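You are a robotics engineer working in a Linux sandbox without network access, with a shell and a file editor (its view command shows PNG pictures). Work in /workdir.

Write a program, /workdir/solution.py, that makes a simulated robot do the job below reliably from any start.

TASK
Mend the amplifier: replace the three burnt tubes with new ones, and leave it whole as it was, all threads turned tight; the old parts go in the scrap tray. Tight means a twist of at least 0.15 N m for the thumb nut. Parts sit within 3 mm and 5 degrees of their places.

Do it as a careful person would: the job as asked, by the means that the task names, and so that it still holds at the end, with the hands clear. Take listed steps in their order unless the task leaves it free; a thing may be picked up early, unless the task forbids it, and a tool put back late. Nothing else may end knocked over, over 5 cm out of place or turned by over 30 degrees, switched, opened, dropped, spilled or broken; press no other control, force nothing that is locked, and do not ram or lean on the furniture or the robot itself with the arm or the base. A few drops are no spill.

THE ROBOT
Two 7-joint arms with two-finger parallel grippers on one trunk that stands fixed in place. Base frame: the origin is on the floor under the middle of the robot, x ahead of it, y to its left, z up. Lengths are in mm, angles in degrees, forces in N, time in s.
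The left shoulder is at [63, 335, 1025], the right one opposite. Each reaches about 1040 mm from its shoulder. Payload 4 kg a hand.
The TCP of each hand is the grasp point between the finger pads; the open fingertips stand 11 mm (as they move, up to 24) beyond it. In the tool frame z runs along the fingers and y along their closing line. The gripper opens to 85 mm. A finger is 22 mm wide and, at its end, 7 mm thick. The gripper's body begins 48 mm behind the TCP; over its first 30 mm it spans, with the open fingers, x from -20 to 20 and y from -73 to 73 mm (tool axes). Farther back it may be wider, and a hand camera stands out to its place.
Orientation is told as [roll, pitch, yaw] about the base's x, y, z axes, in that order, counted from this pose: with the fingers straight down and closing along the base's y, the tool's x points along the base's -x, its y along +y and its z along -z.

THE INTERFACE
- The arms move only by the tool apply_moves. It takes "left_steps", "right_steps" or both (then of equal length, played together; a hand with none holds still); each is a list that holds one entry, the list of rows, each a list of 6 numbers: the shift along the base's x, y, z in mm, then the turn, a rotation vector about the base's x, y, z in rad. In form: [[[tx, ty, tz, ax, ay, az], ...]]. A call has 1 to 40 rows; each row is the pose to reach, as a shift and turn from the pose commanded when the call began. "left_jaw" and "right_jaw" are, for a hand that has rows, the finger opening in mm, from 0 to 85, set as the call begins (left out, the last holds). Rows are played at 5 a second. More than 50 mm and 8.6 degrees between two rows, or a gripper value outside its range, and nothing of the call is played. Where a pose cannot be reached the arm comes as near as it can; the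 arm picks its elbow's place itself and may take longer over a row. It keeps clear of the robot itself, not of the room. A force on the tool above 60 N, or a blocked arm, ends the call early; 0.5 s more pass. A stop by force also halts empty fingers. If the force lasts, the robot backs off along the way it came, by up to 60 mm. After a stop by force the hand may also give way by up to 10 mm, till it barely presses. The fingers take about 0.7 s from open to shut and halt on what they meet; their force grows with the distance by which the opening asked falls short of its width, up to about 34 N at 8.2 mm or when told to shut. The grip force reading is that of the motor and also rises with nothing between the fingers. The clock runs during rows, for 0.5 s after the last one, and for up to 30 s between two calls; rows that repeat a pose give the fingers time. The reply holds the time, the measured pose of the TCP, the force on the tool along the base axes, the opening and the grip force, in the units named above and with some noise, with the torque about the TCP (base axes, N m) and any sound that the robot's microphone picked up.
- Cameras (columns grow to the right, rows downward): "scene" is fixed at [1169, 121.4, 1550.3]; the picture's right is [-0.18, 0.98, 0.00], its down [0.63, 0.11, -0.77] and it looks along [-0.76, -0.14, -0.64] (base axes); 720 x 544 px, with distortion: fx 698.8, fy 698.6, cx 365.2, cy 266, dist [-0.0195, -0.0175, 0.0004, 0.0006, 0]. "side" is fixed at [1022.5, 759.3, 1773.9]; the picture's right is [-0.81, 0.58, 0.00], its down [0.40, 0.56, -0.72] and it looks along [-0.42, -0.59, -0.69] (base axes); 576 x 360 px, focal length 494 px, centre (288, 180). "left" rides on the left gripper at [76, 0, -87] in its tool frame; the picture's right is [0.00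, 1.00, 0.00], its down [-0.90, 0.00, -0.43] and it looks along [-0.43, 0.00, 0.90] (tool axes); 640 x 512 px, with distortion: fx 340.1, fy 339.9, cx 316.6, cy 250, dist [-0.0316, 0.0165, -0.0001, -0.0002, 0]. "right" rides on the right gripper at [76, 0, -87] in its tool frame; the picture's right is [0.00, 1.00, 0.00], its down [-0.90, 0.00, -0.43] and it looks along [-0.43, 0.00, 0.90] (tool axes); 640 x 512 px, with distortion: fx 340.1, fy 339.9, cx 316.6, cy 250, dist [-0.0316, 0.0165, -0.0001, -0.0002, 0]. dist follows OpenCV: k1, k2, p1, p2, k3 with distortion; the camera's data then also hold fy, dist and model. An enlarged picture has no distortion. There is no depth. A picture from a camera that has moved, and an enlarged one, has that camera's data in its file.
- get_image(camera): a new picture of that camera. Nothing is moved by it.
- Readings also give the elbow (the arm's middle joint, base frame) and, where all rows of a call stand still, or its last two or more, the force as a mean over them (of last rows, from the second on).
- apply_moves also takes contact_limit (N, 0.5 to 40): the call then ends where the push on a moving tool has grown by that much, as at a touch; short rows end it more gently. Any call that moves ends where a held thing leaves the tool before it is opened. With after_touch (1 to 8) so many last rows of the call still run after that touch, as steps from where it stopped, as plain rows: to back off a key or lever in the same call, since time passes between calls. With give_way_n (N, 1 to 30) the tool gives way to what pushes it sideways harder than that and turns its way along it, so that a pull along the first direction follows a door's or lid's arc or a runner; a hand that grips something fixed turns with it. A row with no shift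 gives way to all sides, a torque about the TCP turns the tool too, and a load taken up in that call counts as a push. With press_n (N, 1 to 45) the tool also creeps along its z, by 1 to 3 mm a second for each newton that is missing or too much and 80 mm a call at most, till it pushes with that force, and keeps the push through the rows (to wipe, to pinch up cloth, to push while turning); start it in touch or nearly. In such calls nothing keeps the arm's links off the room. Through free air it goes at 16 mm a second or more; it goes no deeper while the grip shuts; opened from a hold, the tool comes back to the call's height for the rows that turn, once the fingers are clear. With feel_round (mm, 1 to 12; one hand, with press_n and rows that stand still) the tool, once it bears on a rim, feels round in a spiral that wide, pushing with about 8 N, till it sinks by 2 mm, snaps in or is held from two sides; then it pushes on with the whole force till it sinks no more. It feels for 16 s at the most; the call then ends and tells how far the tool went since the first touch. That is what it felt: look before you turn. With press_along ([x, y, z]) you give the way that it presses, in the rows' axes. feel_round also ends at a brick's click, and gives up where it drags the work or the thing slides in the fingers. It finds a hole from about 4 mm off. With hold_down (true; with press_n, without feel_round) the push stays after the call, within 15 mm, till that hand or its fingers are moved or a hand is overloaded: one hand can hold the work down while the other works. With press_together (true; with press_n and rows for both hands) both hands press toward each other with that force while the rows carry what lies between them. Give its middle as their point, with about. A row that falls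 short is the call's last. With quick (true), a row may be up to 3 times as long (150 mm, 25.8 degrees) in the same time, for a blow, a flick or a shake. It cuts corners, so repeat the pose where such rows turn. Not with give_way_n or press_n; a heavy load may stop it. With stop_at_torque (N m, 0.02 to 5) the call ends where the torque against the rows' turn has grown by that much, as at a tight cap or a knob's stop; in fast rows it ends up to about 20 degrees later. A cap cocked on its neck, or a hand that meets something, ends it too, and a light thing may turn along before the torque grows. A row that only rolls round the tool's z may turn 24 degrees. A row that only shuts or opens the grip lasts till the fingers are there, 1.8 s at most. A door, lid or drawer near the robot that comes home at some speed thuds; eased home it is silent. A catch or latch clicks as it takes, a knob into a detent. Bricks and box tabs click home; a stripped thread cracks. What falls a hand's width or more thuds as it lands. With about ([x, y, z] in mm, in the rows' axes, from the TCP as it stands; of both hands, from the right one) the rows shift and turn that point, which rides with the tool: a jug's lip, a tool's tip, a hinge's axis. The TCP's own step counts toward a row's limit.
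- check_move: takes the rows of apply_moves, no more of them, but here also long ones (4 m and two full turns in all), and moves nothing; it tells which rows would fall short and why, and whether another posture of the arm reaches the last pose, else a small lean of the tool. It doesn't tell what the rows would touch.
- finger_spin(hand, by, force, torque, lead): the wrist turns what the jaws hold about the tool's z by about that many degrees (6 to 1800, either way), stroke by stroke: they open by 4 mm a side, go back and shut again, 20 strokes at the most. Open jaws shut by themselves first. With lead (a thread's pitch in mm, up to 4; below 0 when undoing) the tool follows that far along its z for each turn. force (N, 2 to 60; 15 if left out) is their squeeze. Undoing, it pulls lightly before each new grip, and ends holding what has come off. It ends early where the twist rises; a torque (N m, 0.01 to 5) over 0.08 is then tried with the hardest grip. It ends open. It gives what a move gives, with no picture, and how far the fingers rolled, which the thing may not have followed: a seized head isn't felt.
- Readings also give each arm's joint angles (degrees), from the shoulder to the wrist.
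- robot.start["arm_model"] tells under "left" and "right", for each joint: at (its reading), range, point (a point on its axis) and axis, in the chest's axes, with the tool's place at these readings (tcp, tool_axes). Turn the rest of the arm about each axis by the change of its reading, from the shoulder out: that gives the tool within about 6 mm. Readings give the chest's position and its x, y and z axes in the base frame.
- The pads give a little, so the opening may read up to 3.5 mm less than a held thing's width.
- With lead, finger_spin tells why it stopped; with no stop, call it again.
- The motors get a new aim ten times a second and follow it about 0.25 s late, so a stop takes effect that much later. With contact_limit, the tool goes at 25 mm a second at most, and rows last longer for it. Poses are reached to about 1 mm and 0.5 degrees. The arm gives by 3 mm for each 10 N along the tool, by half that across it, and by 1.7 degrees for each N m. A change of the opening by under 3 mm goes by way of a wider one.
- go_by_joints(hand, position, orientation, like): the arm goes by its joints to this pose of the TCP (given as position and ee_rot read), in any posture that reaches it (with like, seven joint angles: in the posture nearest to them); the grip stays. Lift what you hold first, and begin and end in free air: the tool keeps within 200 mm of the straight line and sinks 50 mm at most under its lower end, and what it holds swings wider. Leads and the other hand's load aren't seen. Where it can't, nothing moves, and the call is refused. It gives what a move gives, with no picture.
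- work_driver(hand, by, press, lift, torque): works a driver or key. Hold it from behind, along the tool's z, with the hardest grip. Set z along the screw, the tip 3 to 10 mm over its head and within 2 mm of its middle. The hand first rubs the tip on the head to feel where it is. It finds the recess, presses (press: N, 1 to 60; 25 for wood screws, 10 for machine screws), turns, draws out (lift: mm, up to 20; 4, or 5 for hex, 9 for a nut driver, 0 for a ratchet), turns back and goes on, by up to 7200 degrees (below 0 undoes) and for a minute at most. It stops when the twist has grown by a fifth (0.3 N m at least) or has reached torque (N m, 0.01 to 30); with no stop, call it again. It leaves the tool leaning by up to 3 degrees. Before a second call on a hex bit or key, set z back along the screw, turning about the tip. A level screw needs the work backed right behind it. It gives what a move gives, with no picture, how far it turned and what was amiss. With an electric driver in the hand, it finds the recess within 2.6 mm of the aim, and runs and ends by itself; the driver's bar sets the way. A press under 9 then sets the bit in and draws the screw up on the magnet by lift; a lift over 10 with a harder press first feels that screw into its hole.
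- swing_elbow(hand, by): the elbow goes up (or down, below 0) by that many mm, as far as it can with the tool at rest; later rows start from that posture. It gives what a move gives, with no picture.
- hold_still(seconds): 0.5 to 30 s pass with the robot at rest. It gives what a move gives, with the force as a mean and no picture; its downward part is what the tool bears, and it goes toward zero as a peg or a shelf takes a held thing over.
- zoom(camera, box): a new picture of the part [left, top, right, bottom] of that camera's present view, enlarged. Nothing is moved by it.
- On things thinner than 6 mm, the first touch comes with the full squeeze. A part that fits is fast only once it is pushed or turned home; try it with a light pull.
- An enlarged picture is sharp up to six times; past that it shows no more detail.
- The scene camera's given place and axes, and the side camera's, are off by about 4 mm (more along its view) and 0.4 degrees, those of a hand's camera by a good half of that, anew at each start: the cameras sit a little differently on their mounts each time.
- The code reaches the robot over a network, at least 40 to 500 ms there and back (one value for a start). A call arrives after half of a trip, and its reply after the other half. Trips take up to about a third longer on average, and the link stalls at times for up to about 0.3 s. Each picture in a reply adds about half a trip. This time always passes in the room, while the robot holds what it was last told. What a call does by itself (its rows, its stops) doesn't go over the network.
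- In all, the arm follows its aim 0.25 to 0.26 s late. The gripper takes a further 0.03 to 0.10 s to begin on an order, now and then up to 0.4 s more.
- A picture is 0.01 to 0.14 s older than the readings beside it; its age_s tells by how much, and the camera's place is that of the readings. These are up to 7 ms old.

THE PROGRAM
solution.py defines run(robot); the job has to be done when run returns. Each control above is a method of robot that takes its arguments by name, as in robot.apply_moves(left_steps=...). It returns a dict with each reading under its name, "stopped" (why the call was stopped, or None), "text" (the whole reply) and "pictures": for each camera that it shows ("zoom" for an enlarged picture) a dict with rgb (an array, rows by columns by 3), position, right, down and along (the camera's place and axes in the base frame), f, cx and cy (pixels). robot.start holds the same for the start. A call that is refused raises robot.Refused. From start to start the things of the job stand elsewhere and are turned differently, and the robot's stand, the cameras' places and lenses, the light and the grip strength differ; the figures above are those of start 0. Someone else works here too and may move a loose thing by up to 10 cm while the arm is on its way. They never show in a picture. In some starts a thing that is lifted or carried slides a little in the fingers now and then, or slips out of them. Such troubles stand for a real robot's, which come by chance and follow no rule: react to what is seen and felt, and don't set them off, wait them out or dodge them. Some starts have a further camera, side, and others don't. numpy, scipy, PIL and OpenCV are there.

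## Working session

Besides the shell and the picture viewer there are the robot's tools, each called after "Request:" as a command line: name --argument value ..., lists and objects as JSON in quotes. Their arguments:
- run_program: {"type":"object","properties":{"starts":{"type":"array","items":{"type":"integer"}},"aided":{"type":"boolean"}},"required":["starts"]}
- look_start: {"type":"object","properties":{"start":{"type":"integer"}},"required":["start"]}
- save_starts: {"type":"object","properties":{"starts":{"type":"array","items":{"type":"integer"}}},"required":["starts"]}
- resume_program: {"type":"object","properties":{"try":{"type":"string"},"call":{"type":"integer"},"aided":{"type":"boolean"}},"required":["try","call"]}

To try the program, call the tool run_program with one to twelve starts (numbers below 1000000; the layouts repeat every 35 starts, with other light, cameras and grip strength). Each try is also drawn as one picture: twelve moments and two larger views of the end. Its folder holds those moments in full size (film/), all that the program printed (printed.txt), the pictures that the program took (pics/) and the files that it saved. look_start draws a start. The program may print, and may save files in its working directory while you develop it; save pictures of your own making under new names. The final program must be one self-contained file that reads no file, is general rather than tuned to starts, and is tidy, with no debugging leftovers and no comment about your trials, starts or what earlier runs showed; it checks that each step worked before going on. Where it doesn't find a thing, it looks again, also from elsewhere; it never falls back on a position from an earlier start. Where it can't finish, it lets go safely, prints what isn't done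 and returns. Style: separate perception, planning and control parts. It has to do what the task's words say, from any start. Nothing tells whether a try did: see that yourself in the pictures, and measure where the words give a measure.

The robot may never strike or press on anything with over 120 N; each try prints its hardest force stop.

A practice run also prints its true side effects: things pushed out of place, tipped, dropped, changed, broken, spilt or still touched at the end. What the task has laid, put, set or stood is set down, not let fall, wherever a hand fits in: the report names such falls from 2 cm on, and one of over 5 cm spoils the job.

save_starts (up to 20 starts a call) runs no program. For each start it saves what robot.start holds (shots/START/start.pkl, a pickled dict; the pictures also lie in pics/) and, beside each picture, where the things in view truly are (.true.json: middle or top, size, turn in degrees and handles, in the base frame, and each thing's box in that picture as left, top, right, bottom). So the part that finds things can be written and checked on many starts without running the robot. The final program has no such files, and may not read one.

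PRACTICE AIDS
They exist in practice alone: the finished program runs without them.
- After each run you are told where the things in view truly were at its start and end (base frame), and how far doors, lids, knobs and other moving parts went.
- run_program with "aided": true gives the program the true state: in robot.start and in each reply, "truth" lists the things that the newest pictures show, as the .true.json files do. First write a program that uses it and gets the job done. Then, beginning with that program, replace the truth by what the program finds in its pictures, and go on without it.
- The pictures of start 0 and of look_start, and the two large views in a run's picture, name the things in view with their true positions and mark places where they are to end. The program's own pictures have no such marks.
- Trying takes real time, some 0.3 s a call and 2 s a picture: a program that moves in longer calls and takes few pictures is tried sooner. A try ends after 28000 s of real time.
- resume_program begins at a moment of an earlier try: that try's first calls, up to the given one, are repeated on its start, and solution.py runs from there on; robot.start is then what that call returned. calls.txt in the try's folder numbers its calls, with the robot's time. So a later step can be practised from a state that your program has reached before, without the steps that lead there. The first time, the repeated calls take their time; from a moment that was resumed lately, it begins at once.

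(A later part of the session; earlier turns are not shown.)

```bash
cd /workdir && cat src/52_look.py src/50_hand.py
```

```text
class Lookout:
    """Takes the hands' cameras round the bench and keeps the scene up to date."""

    # A camera's place (x, y, z), the tool's yaw and its lean; y counts from the shoulder or from the stud.
    OVERLOOKS = [(420, -35, 1230, 10, 10), (400, -275, 1230, -20, 10)]
    SCANS = {"right": [(650, -200, 1130, 75, 20)],
             "left": [(420, 430, 1110, 15, 18), (420, 230, 1110, 5, 18), (660, 330, 1120, -80, 10),
                      (620, 540, 1110, -90, 10), (620, 170, 1130, 90, 10)]}
    HALVES = ([0, 20, 330, 284], [310, 20, 640, 284])

    def __init__(self, crew, planner):
        self.crew, self.planner, self.scene = crew, planner, planner.scene
        self.sought, self.hard_to_see = {}, set()

    # ---- The first look round

    def stand_at(self, hand, x, y, z, yaw, lean):
        R = tool_axes(yaw, lean)
        pose = Pose([x, y, z] - R @ CAMERA_ON_TOOL.p, R)
        for _ in range(15):
            if hand.arm.comfort([pose]) < 3:
                pose = pose.shifted(15 * unit((hand.arm.shoulder - pose.p) * [1, 1, 0]))
        self.reaches(hand, pose)

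    def overlook(self, hand):
        views, side = [], hand.arm.outward
        for x, y, z, yaw, lean in self.OVERLOOKS:
            self.stand_at(hand, x, hand.arm.shoulder[1] + side * y, z, side * yaw, lean)
            views.append(hand.picture())
        return views

    def circle(self, hand, guard):
        """Views of the guard with the hand turned four ways."""
        views = []
        for yaw in guard.pose.yaw + hand.arm.outward * np.array([90, 0, -90, 180]):
            poses = (self.planner.vantage(hand.arm, hand.opening, None, guard.pose.p, 200, [], [], [yaw + off], BETWEEN_FINGERS)
                     for off in (0, 20, -20, 40, -40))
            if any(pose and self.reaches(hand, pose) for pose in poses):
                hand.force()
                views.append(hand.picture())
        return views

    def spot_guard(self):
        """The guard is the easiest thing to find. Gives it, and the hand that saw it with its far and near views."""
        far = []
        for hand in self.crew.hands:
            far += self.overlook(hand)
            plan = Floorplan(far, (400, -400), (820, 400))
            for levels in ((0,), (-32, -24, -16, -8, 8, 16, 24, 32)):
                tops = [self.scene.level + level + GUARD_LEVEL for level in levels]
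                for guess in plan.search(GUARD, [Pose([0, 0, z], yawed(yaw)) for z in tops for yaw in range(-60, 61, 3)], 2, 40.0):
                    self.scene.put(Thing(AMPLIFIER, self.scene.put(guess).pose @ GUARD_SEAT.inverse()))
                    near = self.circle(hand, guess)
                    guard = calibrate(hand.mount, guess, near, [], known=False)
                    if guard.support > PLAIN_TO_SEE:
                        return guard, hand, far, near
                    hand.mount.error = Pose([0, 0, 0])
        self.scene.things.clear()
        raise Missing("the amplifier was not found")

    def survey(self):
        """Find the things of the job, and learn how each camera sits on its hand."""
        for hand in self.crew.hands:
            hand.mount = Mount()
        guard, first, far, near = self.spot_guard()
        self.place_amplifier(guard, near)
        sharp = []
        for hand in sorted(self.crew.hands, key=lambda hand: hand is not first):
            near = near if hand is first else self.circle(hand, guard)
            for x, y, z, yaw, lean in self.SCANS[hand.name]:
                self.stand_at(hand, x, guard.pose.p[1] + y, z, yaw, lean)
                far.append(hand.picture())
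                sharp += [hand.picture(box) for box in self.HALVES]
            seen = calibrate(hand.mount, guard, near, [view for view in far + sharp if view.mount is hand.mount], hand is not first)
            if seen.support < PLAIN_TO_SEE:
                raise Trouble(f"the {hand.name} camera does not agree with itself about the guard")
            if hand is first:
                guard = seen
                self.place_amplifier(guard, near)
            hand.mount.bias = guard.pose.p - seen.pose.p
        self.read_bench(far, sharp)

    def place_amplifier(self, guard, views):
        self.scene.level = guard.pose.p[2] - GUARD_LEVEL
        ways = [Thing(AMPLIFIER, guard.pose @ Pose([0, 0, 0], yawed(yaw)) @ GUARD_SEAT.inverse()) for yaw in (0, 180)]
        base = max(ways, key=lambda way: fit(way, views, (1, 1, 0, 0, 0, 1), (1.5, 1), others=[guard]).support)
        self.scene.put(base)
        for shape, pose in [(GUARD, GUARD_SEAT), (NUT, NUT_SEAT), (RECTIFIER.burnt, seat(RECTIFIER_SOCKET)), (POWER.burnt, seat(POWER_SOCKET)),
                            *zip((SOUND_PREAMP.new, PREAMP.burnt), map(seat, PREAMP_SOCKETS))]:
            self.scene.put(Thing(shape, base.pose @ pose))

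    def read_bench(self, far, sharp):
        scene, y = self.scene, self.scene[AMPLIFIER].pose.p[1]
        plan = Floorplan(far, (400, y - 440), (900, y + 620), scene.without())
        bench = plan.lattice(scene.level, 2)[18:90]
        for hand in self.crew.hands:
            hand.mount.learn_wood(np.vstack([view.colours(bench)[view.sees(bench)] for view in far if view.mount is hand.mount]))
        scene.relief = Relief(plan, scene.level)
        for shape in (TRAY, HOLDER):
            found = best_of(find(shape, plan, far + sharp, [scene.level], scene.without()))
            if found and found.support > LIKELY:
                scene.put(found)
            elif shape is TRAY:
                self.sought[shape] = []
        levels = [scene.level] + [scene.level + 14.0] * (HOLDER in scene)
        for thorough, kind in itertools.product((False, True), KINDS):
            if kind.new not in scene:
                leads = [lead for lead in find(kind.new, plan, sharp, levels, scene.without(), thorough) if lead.support > LIKELY]
                self.sought[kind.new] = leads
                if leads:
                    scene.put(leads[0])
        for shape in (AMPLIFIER, TRAY, HOLDER):
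            if shape in scene:
                scene.relief.erase(scene[shape])
        for view in far + sharp:
            view.release()

    # ---- Looking again

    def around(self, point, size, distance, count, others):
        """Views of a place from several sides, by the hand that is better placed for it."""
        def bother(hand):
            return np.linalg.norm(point - hand.arm.shoulder) + 70 * (hand in self.crew.parked) + 150 * bool(hand.load)

        views, eyes = [], []
        for hand in sorted(self.crew.hands, key=bother):
            for _ in range(count + 2):
                pose = len(views) < count and self.planner.vantage(hand.arm, hand.opening, hand.load, point, distance, eyes, others)
                if pose:
                    eyes.append(eye_of(pose))
                    if self.reaches(hand, pose):
                        views.append(hand.look(point, size))
        return views

    def reaches(self, hand, pose):
        """Go to a viewpoint; gives whether the arm got there."""
        try:
            self.crew.travel(hand, pose)
        except Astray:
            raise
        except Trouble:
            return False
        return True

    def doubt(self, thing):
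        """Note that a thing has to be looked for before it is used, first at the place where it is believed to be."""
        self.sought[thing.shape] = [thing]

    def search(self, shape, point, size, distance, hints=()):
        """Where a shape may be round this point, best first."""
        others, looks = self.scene.without(shape, *(rider.shape for rider in self.scene.riders(shape))), self.scene.looks_of(shape)[0]
        views = self.around(point, size, distance, 3, others)
        if not views:
            return []
        plan = Floorplan(views, point - size / 2, point + size / 2, others)
        levels = self.scene.levels_near(point, size / 2) if shape.round or shape is GUARD else [self.scene.level]
        found = find(looks, plan, views, levels, others, thorough=True)
        hints = [refine(Thing(looks, hint.pose), views, others) for hint in hints if could_rest(hint, self.scene.level, others)]
        found += [hint for hint in hints if identify(hint, views, others).shape is looks]
        found += [refine_perched(thing, views, others) for thing in found if shape.kind and thing.tilt < 5 and self.scene.is_on(thing, AMPLIFIER)]
        return distinct(Thing(shape, thing.pose, thing.support * coverage(thing, views)) for thing in found)

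    def leads_to(self, shape):
        """The places to look at closely: the suspected ones, then what a wider and wider search turns up, faint leads last."""
        suspected, faint = self.sought[shape], []
        yield from suspected
        centre = (suspected[0] if suspected else self.scene[HOLDER if shape.kind and HOLDER in self.scene else AMPLIFIER]).middle
        y = self.scene[AMPLIFIER].pose.p[1]
        tiles = [np.array([x, y + dy, self.scene.level + 25]) for x in (550, 730) for dy in range(-330, 551, 220)]
        tiles.sort(key=lambda tile: np.linalg.norm(tile - centre))
        for tile in [np.r_[centre[:2], self.scene.level + 35]] + tiles:
            leads = self.search(shape, tile, 270 + 2 * shape.extent, 290)[:3]
            faint += [lead for lead in leads if lead.support <= LIKELY]
            yield from (lead for lead in leads if lead.support > LIKELY)
        yield from sorted(faint, key=lambda lead: -lead.support)[:8]

    def make_sure(self, shape):
        """If a thing is being sought, find it. A weak likeness counts only after the whole bench was searched."""
        if shape not in self.sought:
            return self.scene[shape]
        best = Thing(shape, Pose([0, 0, 0]))
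        for lead in self.leads_to(shape):
            best = best_of([best, *self.search(shape, lead.middle, 90 + 2 * shape.extent, 200 + shape.extent / 2, [lead])])
            if best.support > SURE_FROM_NEAR:
                break
        if best.support < LAST_RESORT:
            if shape is not AMPLIFIER:
                self.scene.drop(shape)
            raise Missing(f"the {shape.name} was not found")
        if shape in self.scene and self.scene[shape].overlaps(best) and self.scene[shape].support < 0:
            self.hard_to_see.add(shape)
        del self.sought[shape]
        self.scene.relief.erase(best)
        return self.scene.move(best)

    def recheck(self, hand, shape):
        """Look at a thing from where the hand is, and correct its place."""
        thing, (looks, parts) = self.scene[shape], self.scene.looks_of(shape)
        others = self.scene.without(shape, *parts) + ([hand.carried()] if hand.load else [])
        seen = confirm(Thing(looks, thing.pose), [hand.look(thing.middle, 2 * shape.extent + 30)], others)
        if seen.support > STILL_THERE:
            self.hard_to_see.discard(shape)
            self.scene.move(Thing(shape, seen.pose, seen.support))
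        elif shape not in self.hard_to_see:
            thing.support = -1.0
            raise Astray(thing)

    def check_load(self, hand):
        """Look at what the hand holds, and correct how it sits between the fingers."""
        load = hand.carried()
        view = hand.look(load.middle, 2 * load.shape.extent + 25)
        seen = find_in_hand(Thing(load.shape, view.tool @ hand.load.pose), view, self.scene.without())
        if seen.support > LIKELY:
            hand.load = Thing(load.shape, view.tool.inverse() @ seen.pose)

    def measure(self, shape):
        """Where a part sits on the amplifier, with its height and tilt, seen from two sides."""
        thing, others = self.scene[shape], self.scene.without(shape)
        return refine_perched(thing, self.around(thing.middle, 2 * shape.extent + 40, 190, 2, others), others)

    def tell_preamps_apart(self):
        """Of the two small tubes, the one with the white top is burnt."""
        pair = [self.scene[SOUND_PREAMP.new], self.scene[PREAMP.burnt]]
        others = self.scene.without(*(tube.shape for tube in pair))
        views = self.around((pair[0].middle + pair[1].middle) / 2 + 20 * UP, 110, 200, 2, others)
        sound, burnt = (cap_brightness(tube, views, others) for tube in pair)
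        if not abs(sound - burnt) > 0.1 * max(sound, burnt):
            raise Trouble("it cannot be told which preamp tube is burnt")
        if sound > burnt:
            for tube, other in zip(pair, pair[::-1]):
                self.scene.put(Thing(tube.shape, other.pose))

    def review_tray(self, latest):
        """Old tubes roll about in the tray; see where they have come to rest, and that the latest one is among them."""
        tray = self.scene[TRAY]
        scrap = [thing.shape for thing in self.scene.riders(TRAY) if thing.shape.kind]
        views = self.around(tray.middle, 220, 280, 3, self.scene.without(TRAY, *scrap))
        self.scene.put(unless_beaten(confirm(tray, views, self.scene.without(TRAY)), [tray], 0.5))
        plan = Floorplan(views, tray.middle - 110, tray.middle + 110)
        for count, shape in enumerate(scrap):
            found = find(shape, plan, views, [self.scene.level + TRAY_FLOOR], self.scene.without(*scrap[count:]))
            found = best_of(thing for thing in found if thing.support > LIKELY and self.scene.is_on(thing, TRAY))
            if found:
                self.scene.put(found)
            elif shape is latest:
                raise Astray(self.scene[shape])


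# ======================================================================================
# Control
# ======================================================================================

class Trouble(Exception):
    """A step did not work out; the message says what is wrong."""


class Astray(Trouble):
    """A thing is not where it was believed to be."""

    def __init__(self, believed):
        super().__init__(f"the {believed.shape.name} is not where it should be")
        self.believed = believed


class Hemmed(Trouble):
    """No hand can get a thing from where it is to where it has to go."""

    def __init__(self, shape):
        super().__init__(f"no way was found to take hold of the {shape.name}")
        self.shape = shape


class Missing(Trouble):
    """A thing was looked for all over the bench in vain."""


class Hand:
    """One arm with its gripper and camera. Its load is a thing in the tool's axes."""

    ROW_SECONDS, MAX_ROWS = 0.2, 40

    def __init__(self, robot, name, readings):
        self.robot, self.name, self.readings = robot, name, readings
        chest = Pose(readings["chest position"], np.array(readings["chest axes"], float).T)
        self.arm = Kinematics(readings["arm_model"][name], chest)
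        self.mount, self.load = Mount(), None

    def call(self, control, **arguments):
        try:
            reply = getattr(self.robot, control)(**arguments)
        except self.robot.Refused as refusal:
            raise Trouble(f"the {self.name} arm refused {control}: {refusal}") from refusal
        self.readings.update({key: value for key, value in reply.items() if key.startswith(("left_", "right_"))})
        return reply

    # ---- Senses

    def reading(self, key):
        return np.array(self.readings[f"{self.name}_{key}"], float)

    @property
    def pose(self):
        turn = Rotation.from_euler("xyz", self.reading("ee_rot"), degrees=True).as_matrix()
        return Pose(self.reading("position") + self.mount.bias, turn @ TOOL_DOWN)

    @property
    def opening(self):
        return float(self.reading("opening"))

    @property
    def bent_backward(self):
        """Whether the first joint has turned away from the hand, so that the second one has to bend back."""
        first, second = self.reading("joint angles")[:2]
        return abs(first) > 70 and second < 0 and not self.load

    def carried(self):
        return Thing(self.load.shape, self.pose @ self.load.pose)

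    def force(self):
        """The force on the tool at rest, as a mean."""
        self.call("hold_still", seconds=0.5)
        return self.reading("ft_force")

    def picture(self, box=None):
        reply = self.call("zoom", camera=self.name, box=[float(v) for v in box]) if box else self.call("get_image", camera=self.name)
        return View(next(iter(reply["pictures"].values())), self.mount, self.opening)

    def look(self, target, size):
        """A picture that shows about this many mm round the target."""
        x, y, depth = (self.pose @ CAMERA_ON_TOOL).local(target)
        half = max(44.0, FOCAL_LENGTH * size / 2 / max(depth, 1.0)) * np.array([1.25, 1.0])
        if half[1] > 215:
            return self.picture()
        centre = np.clip(PICTURE_SIZE / 2 + FOCAL_LENGTH * np.array([x, y]) / depth, half, PICTURE_SIZE - half)
        return self.picture([*(centre - half), *(centre + half)])

    # ---- Moves

    def steps(self, origin, poses):
        """The rows that lead from the origin through these poses."""
        rows, before = [], np.zeros(3)
        for pose in poses:
            turn = rotvec(pose.R @ origin.R.T)
            before = min(turn, turn - 2 * np.pi * unit(turn), key=lambda way: np.linalg.norm(way - before))
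            rows.append([float(v) for v in (*(pose.p - origin.p), *before)])
        return {f"{self.name}_steps": [rows]}

    def play(self, origin, poses, jaw=None, **options):
        """One call of rows. Gives why it was stopped, or None, and notices a load that has gone."""
        if jaw is not None:
            options[f"{self.name}_jaw"] = float(np.clip(jaw, 0, WIDEST))
        stopped = self.call("apply_moves", **self.steps(origin, poses), **options)["stopped"]
        if self.load and stopped:
            self.force()
        if self.load and self.opening < 0.6 * width_of(self.load.shape):
            lost, self.load = self.carried(), None
            raise Astray(lost)
        return stopped

    def stay(self, jaw=None, **options):
        return self.play(self.pose, [self.pose] * 2, jaw, **options)

    def sample(self, waypoints, speed, turn_speed):
        """Poses, one a row, along straight pieces through the waypoints; the ends are eased."""
        points, times = [self.pose, *waypoints], [0.0]
            distance, angle = a.gap(b)
            times.append(times[-1] + max(distance / speed, angle / turn_speed, 1e-6))
        full = int(np.ceil(times[-1] / self.ROW_SECONDS))
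        steps = np.array([0.5] + [1.0] * (full - 1) + [0.5, 0.2]) if full > 1 else np.array([0.7, 0.3])
        poses = []
        for t in np.cumsum(steps) / steps.sum() * times[-1]:
            i = min(int(np.searchsorted(times, t)), len(times) - 1)
            poses.append(points[i - 1].toward(points[i], (t - times[i - 1]) / (times[i] - times[i - 1])))
        return poses

    def glide(self, *waypoints, jaw=None, speed=150.0, turn_speed=38.0, **options):
        """Go through the waypoints. Gives why the move was stopped, or None."""
        poses, origin = self.sample(waypoints, speed, turn_speed), self.pose
        while poses:
            count = 1
            while count < min(len(poses), self.MAX_ROWS) and origin.gap(poses[count])[1] < 170.0:
                count += 1
            part, poses = poses[:count], poses[count:]
            stopped = self.play(origin, part, jaw, **options)
            if stopped:
                return stopped
            if np.any(np.array(self.pose.gap(part[-1])) > (15.0, 5.0)):
                self.play(part[-1], [part[-1].toward(self.pose, share) for share in np.linspace(0, 1, 24)])
                return "the arm fell short"
            origin, jaw = part[-1], None
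        return None

    def feel(self, *waypoints, speed=25.0, limit=5.0):
        """Go slowly, and stop at a touch. Gives whether there was one."""
        return bool(self.glide(*waypoints, speed=speed, turn_speed=15.0, contact_limit=limit))

    def settle(self, pose):
        """Take out what is left of the way to a pose."""
        for _ in range(3):
            if max(self.pose.gap(pose)) < 0.35 or self.feel(pose):
                break

    def feel_round(self, radius, push):
        self.stay(press_n=push, feel_round=radius, press_along=[0, 0, -1])

    def rise(self, height, speed=60.0):
        self.glide(self.pose.raised(min(height, 22.0)), self.arm.within_reach(self.pose.raised(height)), speed=speed)

    def can_follow(self, waypoints):
        return "every row is in reach" in self.call("check_move", **self.steps(self.pose, waypoints[-self.MAX_ROWS:]))["text"]

    def jump(self, pose):
        """Go by the joints, through free air, into the posture that suits the pose best."""
        angles = Rotation.from_matrix(pose.R @ TOOL_DOWN).as_euler("xyz", degrees=True)
        goal = dict(hand=self.name, position=[float(v) for v in pose.p - self.mount.bias], orientation=[float(v) for v in angles])
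        try:
            self.call("go_by_joints", **goal, like=[float(v) for v in self.arm.posture([pose])[1]])
        except Trouble:
            self.call("go_by_joints", **goal)


class Crew:
    """The two hands. While one is at work over the bench, the other waits at its side."""

    def __init__(self, robot, planner):
        readings = dict(robot.start)
        self.right, self.left = self.hands = [Hand(robot, name, readings) for name in ("right", "left")]
        self.planner, self.parked = planner, set()

    def holder_of(self, shape):
        return next((hand for hand in self.hands if hand.load and hand.load.shape is shape), None)

    def travel(self, hand, goal, then=(), jaw=None):
        """Take a hand through free air to a pose from which it can go on through the poses to come."""
        for other in self.hands:
            if other is not hand:
                self.park(other)
        self.parked.discard(hand)
        self.go(hand, goal, then, jaw)

    def park(self, hand):
        if hand not in self.parked:
            self.go(hand, self.berth(hand, tool_axes(50 * hand.arm.outward)))
            self.parked.add(hand)

    @staticmethod
    def berth(hand, R):
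        return Pose(hand.arm.shoulder + [400, 230 * hand.arm.outward, 80], turn_onto(R[:, 2], -UP) @ R)

    def route(self, hand, goal, jaw=None, other_way=False):
        opening = max(hand.opening, jaw or 0.0)
        return self.planner.route(hand.arm, hand.pose, goal, opening, hand.load, hand.reading("joint angles")[6], other_way)

    def open_route(self, hand, goal, then, jaw):
        """A route that the arm can follow from its present posture, or None."""
        ways = (self.route(hand, goal, jaw, other_way) for other_way in (False, True))
        return next((way for way in ways if hand.can_follow([*way, *then])), None)

    def change_posture(self, hand, goal):
        """At its berth, the arm takes a posture that suits the goal."""
        hand.glide(*self.route(hand, self.berth(hand, hand.pose.R)))
        if hand.pose.p[2] < self.planner.scene.level + 260:
            raise Trouble(f"the {hand.name} arm cannot rise")
        hand.jump(self.berth(hand, goal.R))

    def go(self, hand, goal, then=(), jaw=None):
        if hand.bent_backward:
            with contextlib.suppress(Trouble):
                self.change_posture(hand, goal)
        way = self.open_route(hand, goal, then, jaw)
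        if not way:
            self.change_posture(hand, goal)
            way = self.open_route(hand, goal, then, jaw)
        stopped = hand.glide(*way, jaw=jaw) if way else "there is no way for it"
        if stopped:
            raise Trouble(f"the {hand.name} arm did not get to its place: {stopped}")
```

```bash
cd /workdir && cat src/42_plan.py; ls runs/025_start19 runs/025_start19/pics | head -60
```

```text
class Hold:
    """A way to hold a thing: a point of it lies between the pads, so deep beyond the TCP. R is the tool in its axes."""

    def __init__(self, point, R, depth, cost):
        self.grip, self.cost = Pose(np.array(point, float) - R[:, 2] * depth, R).inverse(), cost


def overreach(height, lean, edge=11.0):
    """How far leaning fingers can reach past a point at this height over the bench; their lower edge is so far off it."""
    return (height - 2.2 - edge * abs(np.sin(np.radians(lean)))) / np.cos(np.radians(lean))


def nut_holds():
    """By its top, by its collar, and aslant with the fingertips clear of the bench both when it stands and when it lies."""
    holds = [Hold([0, 0, 8.7], spin([1, 0, 0], flip) @ tool_axes(0, lean), FINGER_TIP - overreach(height, lean), abs(lean) / 4 + flip / 45)
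             for flip, height in ((0, 8.9), (180, 5.3)) for lean in (0, 3, -3, 8, -8, 16, -16)]
    for lean in (-55, -62, -75, -90, -105, 75, 90, 105, 118, 124):
        ahead, _, rise = np.abs(tool_axes(0, lean)[:, 0]) * 11
        holds.append(Hold([np.sign(lean) * (9.65 - ahead), 0, 2.2 + rise if abs(lean) < 90 else 11.8 - rise], tool_axes(0, lean), FINGER_TIP, 6))
    return holds


def guard_holds():
    return [Hold([0, along, -5.5], tool_axes(yaw, lean), depth, abs(along) / 12 + cost) for along in (0, -25, 25) for yaw in (-90, 90)
            for lean, depth, cost in ((-15, 10, 0), (0, 10, 0.3), (15, 10, 0.6), (-25, 10, 1), (0, 17.5, 4), (-22, 21, 7), (22, 21, 7))]


def tube_holds(length, radius):
    by_top = [Hold([0, 0, length - 14], tool_axes(0, lean), 11, cost)
              for lean, cost in ((12, 0), (20, 0.3), (5, 0.6), (28, 0.9), (-4, 2), (-12, 3), (-20, 4), (-28, 5))]
    by_side = [Hold([0, 0, length - 11 - radius], tool_axes(0, lean), FINGER_TIP - overreach(radius, 90 - abs(lean)), cost)
               for lean, cost in ((45, 3), (55, 3.3), (36, 3.6), (65, 4), (-65, 5), (78, 4.5), (-78, 4.5), (90, 4.5), (-90, 4.5), (105, 5), (-105, 5))]
    elsewhere = [Hold([0, 0, along], tool_axes(0, side * lean), FINGER_TIP - min(overreach(radius, 90 - lean), past), cost + 6 / past)
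                 for along, cost in ((0.53 * length, 6), (radius + 3, 7), (length - 11, 7))
                 for lean, past in ((90, 10), (90, 4), (68, 4), (112, 4)) for side in (1, -1)]
    by_ends = [Hold([aside, 0, length / 2], spin([1, 0, 0], turn) @ TOOL_DOWN,
                    finger_tip(length) - overreach(radius, lean, 11 + abs(aside)), 9 + abs(aside) / 2 + lean / 10)
               for turn in (-90, 90) for aside in (0, -4, 4, -6.5, 6.5) for lean in (0, 15)]
    return by_top + by_side + elsewhere + by_ends


def holds_of(shape):
    return nut_holds() if shape is NUT else guard_holds() if shape is GUARD else tube_holds(shape.kind.length, shape.kind.radius)


def resting_turns(shape):
    """The ways in which a thing can be left on the bench, the handiest first."""
    if shape is GUARD:
        return [yawed(yaw) for yaw in (0, 90, 45, 135)]
    lain = [yawed(yaw) @ spin([0, 1, 0], 90 if shape is NUT else 92) for yaw in (180, 120, 240, 60, 300, 0)]
    return [np.eye(3), *lain] + [spin([0, 1, 0], 180)] * (shape is NUT)


def width_of(shape, grip=None):
    """How wide a thing is between the pads."""
    if shape.kind and grip and abs(grip.axis[1]) > 0.9:
        return shape.kind.length
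    by_glass = shape.kind and (not grip or grip.local([0, 0, FINGER_TIP - 8])[2] > 0.4 * shape.kind.length)
    return 2 * (shape.kind.radius if by_glass else shape.high[0])


def turns_of(shape, pose):
    """The turns about its own axis that leave a thing looking the same; a lying one gets a level turn."""
    if not shape.round:
        return [Pose([0, 0, 0])]
    first = bearing(pose.R[2]) if abs(pose.axis[2]) < 0.98 else 0.0
    return [Pose([0, 0, 0], yawed(first + turn)) for turn in range(0, 360, 15)]


class Goal:
    """Where a thing may go: a pose in the axes of the thing that takes it up, or on the bench."""

    def __init__(self, base, pose, cost=0.0):
        self.base, self.pose, self.cost = base, pose, cost

    def world(self, scene):
        return scene[self.base].pose @ self.pose if self.base else self.pose


class Stance:
    """The hand at a thing: the tool's pose, how far the fingers open there, and the thing's goal or own pose."""

    def __init__(self, tool, jaw, goal, cost):
        self.tool, self.jaw, self.goal, self.cost = tool, jaw, goal, cost


@functools.lru_cache(maxsize=None)
def hand_shape(opening):
    return Shape("hand", gripper(opening) + [Box((-50, 50), (-50, 50), (-340, -230))], [NO_EDGES])


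@functools.lru_cache(maxsize=None)
def hand_cloud(opening):
    """Points on the hand, the room that each needs, and where each box's points begin."""
    boxes = hand_shape(opening).solids
    fingers = [box.high[2] > -30 for box in boxes]
    skins = [box.skin(4.5 if finger else 8.0 if box.high[2] > -130 else 16.0) for box, finger in zip(boxes, fingers)]
    counts = [len(skin) for skin in skins]
    return np.vstack(skins), np.repeat(np.where(fingers, 1.2, 4.0), counts), np.cumsum([0] + counts[:-1])


# How far over the middle of the picture a target lies.
ABOVE_FINGERS, BETWEEN_FINGERS = 10.0, -8.0


def look_pose(target, distance, yaw, elevation, aim):
    """The tool's pose for a look at the target."""
    R = tool_axes(yaw, 90 - angle_between(CAMERA_ON_TOOL.axis, UP) + aim - elevation)
    sight = heading(yaw) * np.cos(np.radians(elevation)) - UP * np.sin(np.radians(elevation))
    return Pose(target - sight * distance - R @ CAMERA_ON_TOOL.p, R)


def eye_of(tool):
    return tool.point(CAMERA_ON_TOOL.p)


class Planner:
    """Chooses holds, places, routes and viewpoints that suit the arm and keep clear of the scene."""

    OVER_ALL_TUBES = 100.0

    def __init__(self, scene):
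        self.scene = scene

    # ---- Room and comfort

    def sinking(self, tool, opening):
        """How much nearer the hand would be to the bench than it may."""
        points, needs, _ = hand_cloud(round(opening))
        return self.scene.level - tool.p[2] - (points @ tool.R[2] - needs).min()

    def tightness(self, tool, opening, things):
        """What it costs that the hand comes down to this pose close by these things; infinite where it would touch."""
        points, needs, starts = hand_cloud(round(opening))
        points = tool.point(points)
        lack = max(0.0, self.sinking(tool, opening), 4 - Thing(hand_shape(round(opening)), tool).distance(self.scene[AMPLIFIER].pose.point(POST_POINTS)).min())
        room, swept = np.full(len(points), 8.0), points + UP * np.array([0, 30, 60, 90])[:, None, None]
        for thing in things:
            near = np.nonzero(within(swept, thing.middle - thing.shape.extent - 12, thing.middle + thing.shape.extent + 12))
            np.minimum.at(room, near[1], thing.distance(swept[near], 12.0) - needs[near[1]])
            lack = max(lack, -room.min())
            if lack > 2.0:
                return np.inf
        clutter = np.maximum(self.scene.relief.top(points) + needs - points[:, 2], 0)
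        return np.sum((1 - np.minimum.reduceat(room, starts) / 8) ** 2) + 6 * lack + 0.12 * np.mean(np.sort(clutter)[-12:])

    def stance(self, arm, shape, grip, goal, budget):
        """The hand at a thing that is at this goal; None where that costs more than the budget."""
        thing = Thing(shape, goal.world(self.scene))
        tool, width, others = thing.pose @ grip.inverse(), width_of(shape, grip), self.scene.without(shape)
        comfort = arm.comfort([tool, arm.within_reach(tool.raised(40))])
        cost = goal.cost + self.slant_cost(tool) + 3 * max(0.0, 1 - comfort / 22) ** 2
        if comfort < 0 or cost > budget:
            return None
        cost += 0.5 * self.tightness(tool, width, others) + 3 * hidden(thing.skin(12.0), eye_of(tool.raised(30)), others).mean()
        if cost > budget:
            return None
        tight, jaw = min((self.tightness(tool, jaw, others + [thing]), jaw) for jaw in np.minimum([width + 18, width + 9], WIDEST))
        return Stance(tool, jaw, goal, cost + tight) if cost + tight < budget else None

    @staticmethod
    def slant_cost(tool):
        return (angle_between(tool.axis, -UP) / 55) ** 2

    def best_stance(self, arm, shape, grip, goals, budget=30.0):
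        options = []
        for goal in goals:
            pose = goal.world(self.scene)
            for turn in turns_of(shape, pose):
                tool = pose @ turn @ grip.inverse()
                if tool.axis[2] < 0.1 and arm.slack(tool) > 8 and self.sinking(tool, width_of(shape, grip)) < 2:
                    options.append((goal.cost + self.slant_cost(tool), Goal(goal.base, goal.pose @ turn, goal.cost)))
        best, patience = None, 60
        for least, goal in sorted(options, key=lambda option: option[0]):
            patience -= best is not None
            if least > budget or patience < 0:
                break
            stance = self.stance(arm, shape, grip, goal, budget)
            if stance:
                best, budget = stance, stance.cost - 0.15
        return best

    def transfer(self, arms, thing, holds, goals, budget=36.0):
        """The best way to take a thing to one of the goals: (arm, hold, stance at the thing), or None.

        arms maps each arm that may do it to the cost of using it.
        """
        best = None
        for hold, (arm, cost) in itertools.product(sorted(holds, key=lambda hold: hold.cost), arms.items()):
            left = budget - hold.cost - cost
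            pick = self.best_stance(arm, thing.shape, hold.grip, [Goal(None, thing.pose)], left)
            place = pick and self.best_stance(arm, thing.shape, hold.grip, goals, left - pick.cost)
            if place:
                best, budget = (arm, hold, pick), hold.cost + cost + pick.cost + place.cost - 0.3
        return best

    # ---- Routes

    def clearance(self, tool, opening, load):
        """How far the hand and its load keep from all things, up to 15 mm."""
        movers = [Thing(hand_shape(round(opening)), tool)] + ([Thing(load.shape, tool @ load.pose)] if load else [])
        lowest = min(mover.skin(12.0)[:, 2].min() for mover in movers)
        points = np.vstack([NO_EDGES[:, :3]] + [thing.skin() for thing in self.scene.things.values()])
        points = points[points[:, 2] > lowest - 15]
        return min([lowest - self.scene.level - self.OVER_ALL_TUBES + 15] + [mover.distance(points).min(initial=15.0) for mover in movers])

    def route(self, arm, start, goal, opening, load, *winding):
        """Waypoints that go straight up, across at the lowest height that is clear, and straight down."""
        low, high = sorted((start.p[2], goal.p[2]))
        for z in np.arange(low, high + 260, 20.0):
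            ends = [pose if pose.p[2] >= z else arm.within_reach(pose.at_height(z)) for pose in (start, goal)]
            across = [arm.within_reach(pose) for pose in arm.winding(*ends, *winding)[1:-1]]
            poses = [ends[0], *across, ends[1]]
            if all(self.clearance(a.toward(b, share), opening, load) > 14 for a, b in zip(poses, poses[1:]) for share in (0, 0.33, 0.67, 1)):
                break
        return [ends[0], *across, ends[1], goal]

    def hover(self, arm, tool, thing, carried):
        """The lowest pose over a stance from which the camera has a clear view of the thing."""
        others, points = self.scene.without(thing.shape), thing.skin(12.0)
        lowest = (points if carried else tool.point([[0, 0, FINGER_TIP]]))[:, 2].min()
        first = max(32.0 if carried else 55.0, self.scene.level + self.OVER_ALL_TUBES - 20 * carried - lowest)
        poses = [arm.within_reach(tool.raised(first + more)) for more in (0, 20, 40, 60, 80)]
        shown = [(pose @ tool.inverse()).point(points) if carried else points for pose in poses]
        hid = [hidden(seen, eye_of(pose), others).mean() + 0.02 * i for i, (pose, seen) in enumerate(zip(poses, shown))]
        return poses[int(np.argmin(hid))]

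    # ---- Viewpoints

    def vantage(self, arm, opening, load, target, distance, taken, others, yaws=range(0, 360, 30), aim=ABOVE_FINGERS):
        """A pose for a look at the target from another side than those taken, or None."""
        options = []
        for yaw, elevation, far in itertools.product(yaws, (50, 62, 75, 90, 105, 118), (1.0, 1.25)):
            pose = look_pose(target, distance * far, yaw, elevation, aim)
            if arm.slack(pose) > 14 and eye_of(pose)[0] < REACH_AHEAD:
                apart = min([angle_between(eye_of(pose) - target, eye - target) for eye in taken] + [48.0])
                options.append((apart / 12 - abs(abs(elevation - 90) - 26) / 15 - 3 * far - self.slant_cost(pose), pose))
        around = target + 14 * np.vstack([np.eye(3), -np.eye(3)[:2]])
        best = (-np.inf, None)
        for merit, pose in sorted(options, key=lambda option: -option[0]):
            if merit < best[0] + 0.1:
                break
            comfort = arm.comfort([pose])
            if comfort > 6 and self.clearance(pose, opening, load) > 14:
                merit -= max(0.0, 1 - comfort / 25) + 6 * hidden(around, eye_of(pose), others).mean()
                best = max(best, (merit, pose), key=lambda option: option[0])
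        return best[1]

    # ---- Goals

    def room_for(self, thing, base=None):
        """How far a thing would be from all others but its base, up to 40 mm."""
        points = thing.skin()
        return min([40.0] + [other.distance(points, 40.0).min() for other in self.scene.without(thing.shape, base)])

    def tray_goals(self, shape):
        """A tube leans with its pins on the floor of the tray, so that it has hardly any way to tip."""
        goals = []
        for yaw, lane, back in itertools.product(range(0, 360, 90), (-46, -23, 0, 23, 46), (12, 36)):
            start = Pose([0, 0, TRAY_FLOOR], yawed(yaw)) @ Pose([-min(back + shape.kind.length - 70, 50), lane, 0])
            flat = start @ Pose([0, 0, shape.high[0]], spin([0, 1, 0], 90))
            room = self.room_for(Thing(shape, self.scene[TRAY].pose @ flat), TRAY)
            for tilt, cost in ((62, 0.0), (52, 0.6), (42, 2.0)):
                turned = spin([0, 1, 0], tilt)
                leaning = start @ Pose([0, 0, resting(shape, turned, 0).p[2]], turned)
                goals.append(Goal(TRAY, leaning, cost + 0.02 * (46 - abs(lane)) + 8 * max(0.0, 1 - room / 16)))
        return sorted(goals, key=lambda goal: goal.cost)[:48]

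    def bench_goals(self, shape, near, turn):
        """Bare places of the bench near a point, for a thing that rests turned like this."""
        goals, relief, rest = [], self.scene.relief, resting(shape, turn, self.scene.level)
        lattice = np.s_[::9, ::9] if shape is GUARD else np.s_[::18, ::18]
        for spot in relief.points[lattice][relief.free[lattice] > 20] * [1, 1, 0]:
            thing = Thing(shape, rest.shifted(spot))
            bare = relief.bare_around(thing.skin(12.0))
            room = min(bare, self.room_for(thing)) if bare > 12 else 0.0
            if room > 12:
                cost = np.linalg.norm((spot - near)[:2]) / 150 + 4 * (1 - room / 40) + abs(spot[0] - HANDY_X) / 80
                goals.append(Goal(None, thing.pose, cost))
        return sorted(goals, key=lambda goal: goal.cost)[:24]

    def bench_rests(self, shape):
        """Bare places of the bench beside the amplifier, for all the ways in which a thing can rest."""
        near = self.scene[AMPLIFIER].pose.point([-40, 160, 0])
        return [goal for turn in resting_turns(shape) for goal in self.bench_goals(shape, near, turn)]

    def nut_rests(self):
        """The nut waits between the transformers, or on the bench."""
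        between = [Goal(AMPLIFIER, Pose([back, 0, CHASSIS_LEVEL])) for back in (60, 68)]
        return between + self.bench_goals(NUT, self.scene[AMPLIFIER].pose.point([-110, 0, 0]), np.eye(3))[:12]

    def places_aside(self, shape, near):
        """Lists of goals at which a thing can be left for a while, the best list first."""
        if not shape.kind:
            yield self.nut_rests() if shape is NUT else GUARD_RESTS
        yield from (self.bench_goals(shape, near, turn) for turn in resting_turns(shape))

    def stopovers(self, arms, thing, goals):
        """Places on the bench from which one more grasp takes a thing to one of the goals."""
        shape = thing.shape
        ways = [(arm, hold, self.best_stance(arm, shape, hold.grip, goals)) for hold in holds_of(shape) for arm in arms]
        ways = sorted(((hold.cost + place.cost, arm, hold) for arm, hold, place in ways if place), key=lambda way: way[0])

        def onward(spot):
            for cost, arm, hold in ways:
                pick = self.best_stance(arm, shape, hold.grip, [spot], 12.0)
                if pick:
                    return Goal(None, spot.pose, pick.cost + cost)

        found = [goal for turn in resting_turns(shape)
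                 for goal in itertools.islice(filter(None, map(onward, self.bench_goals(shape, thing.middle, turn))), 4)]
        return [Goal(None, goal.pose, goal.cost - min(other.cost for other in found)) for goal in found]


REACH_AHEAD, HANDY_X = 840.0, 630.0


def seat(along):
    return Pose([0, along, SEAT_LEVEL])


POST_POINTS = np.array([[0, u, z] for u, top in POSTS for z in np.arange(top - 2, CHASSIS_LEVEL, -6)], float)
GUARD_SEAT, NUT_SEAT = Pose([0, 0, GUARD_LEVEL]), Pose([0, 0, GUARD_LEVEL])
# The guard waits on the transformers, a little askew so that one of its flanges stands on each.
GUARD_RESTS = [Goal(AMPLIFIER, Pose([72, 0, TRANSFORMER_LEVEL + 11], yawed(turn)), cost) for turn, cost in ((-7.5, 0), (7.5, 3))]
runs/025_start19:
calls.txt
film
film.png
log.pkl
log.txt
pics
printed.txt
solution.py

runs/025_start19/pics:
000_left.json
000_left.png
000_right.json
000_right.png
000_scene.json
000_scene.png
000_side.json
000_side.png
006_right.json
006_right.png
009_right.json
009_right.png
015_right.json
015_right.png
020_right.json
020_right.png
027_right.json
027_right.png
032_right.json
032_right.png
036_right.json
036_right.png
037_zoom.json
037_zoom.png
038_zoom.json
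038_zoom.png
047_left.json
047_left.png
052_left.json
052_left.png
059_left.json
059_left.png
064_left.json
064_left.png
068_left.json
068_left.png
069_zoom.json
069_zoom.png
070_zoom.json
070_zoom.png
073_left.json
073_left.png
074_zoom.json
074_zoom.png
076_zoom.json
076_zoom.png
081_left.json
081_left.png
082_zoom.json
```

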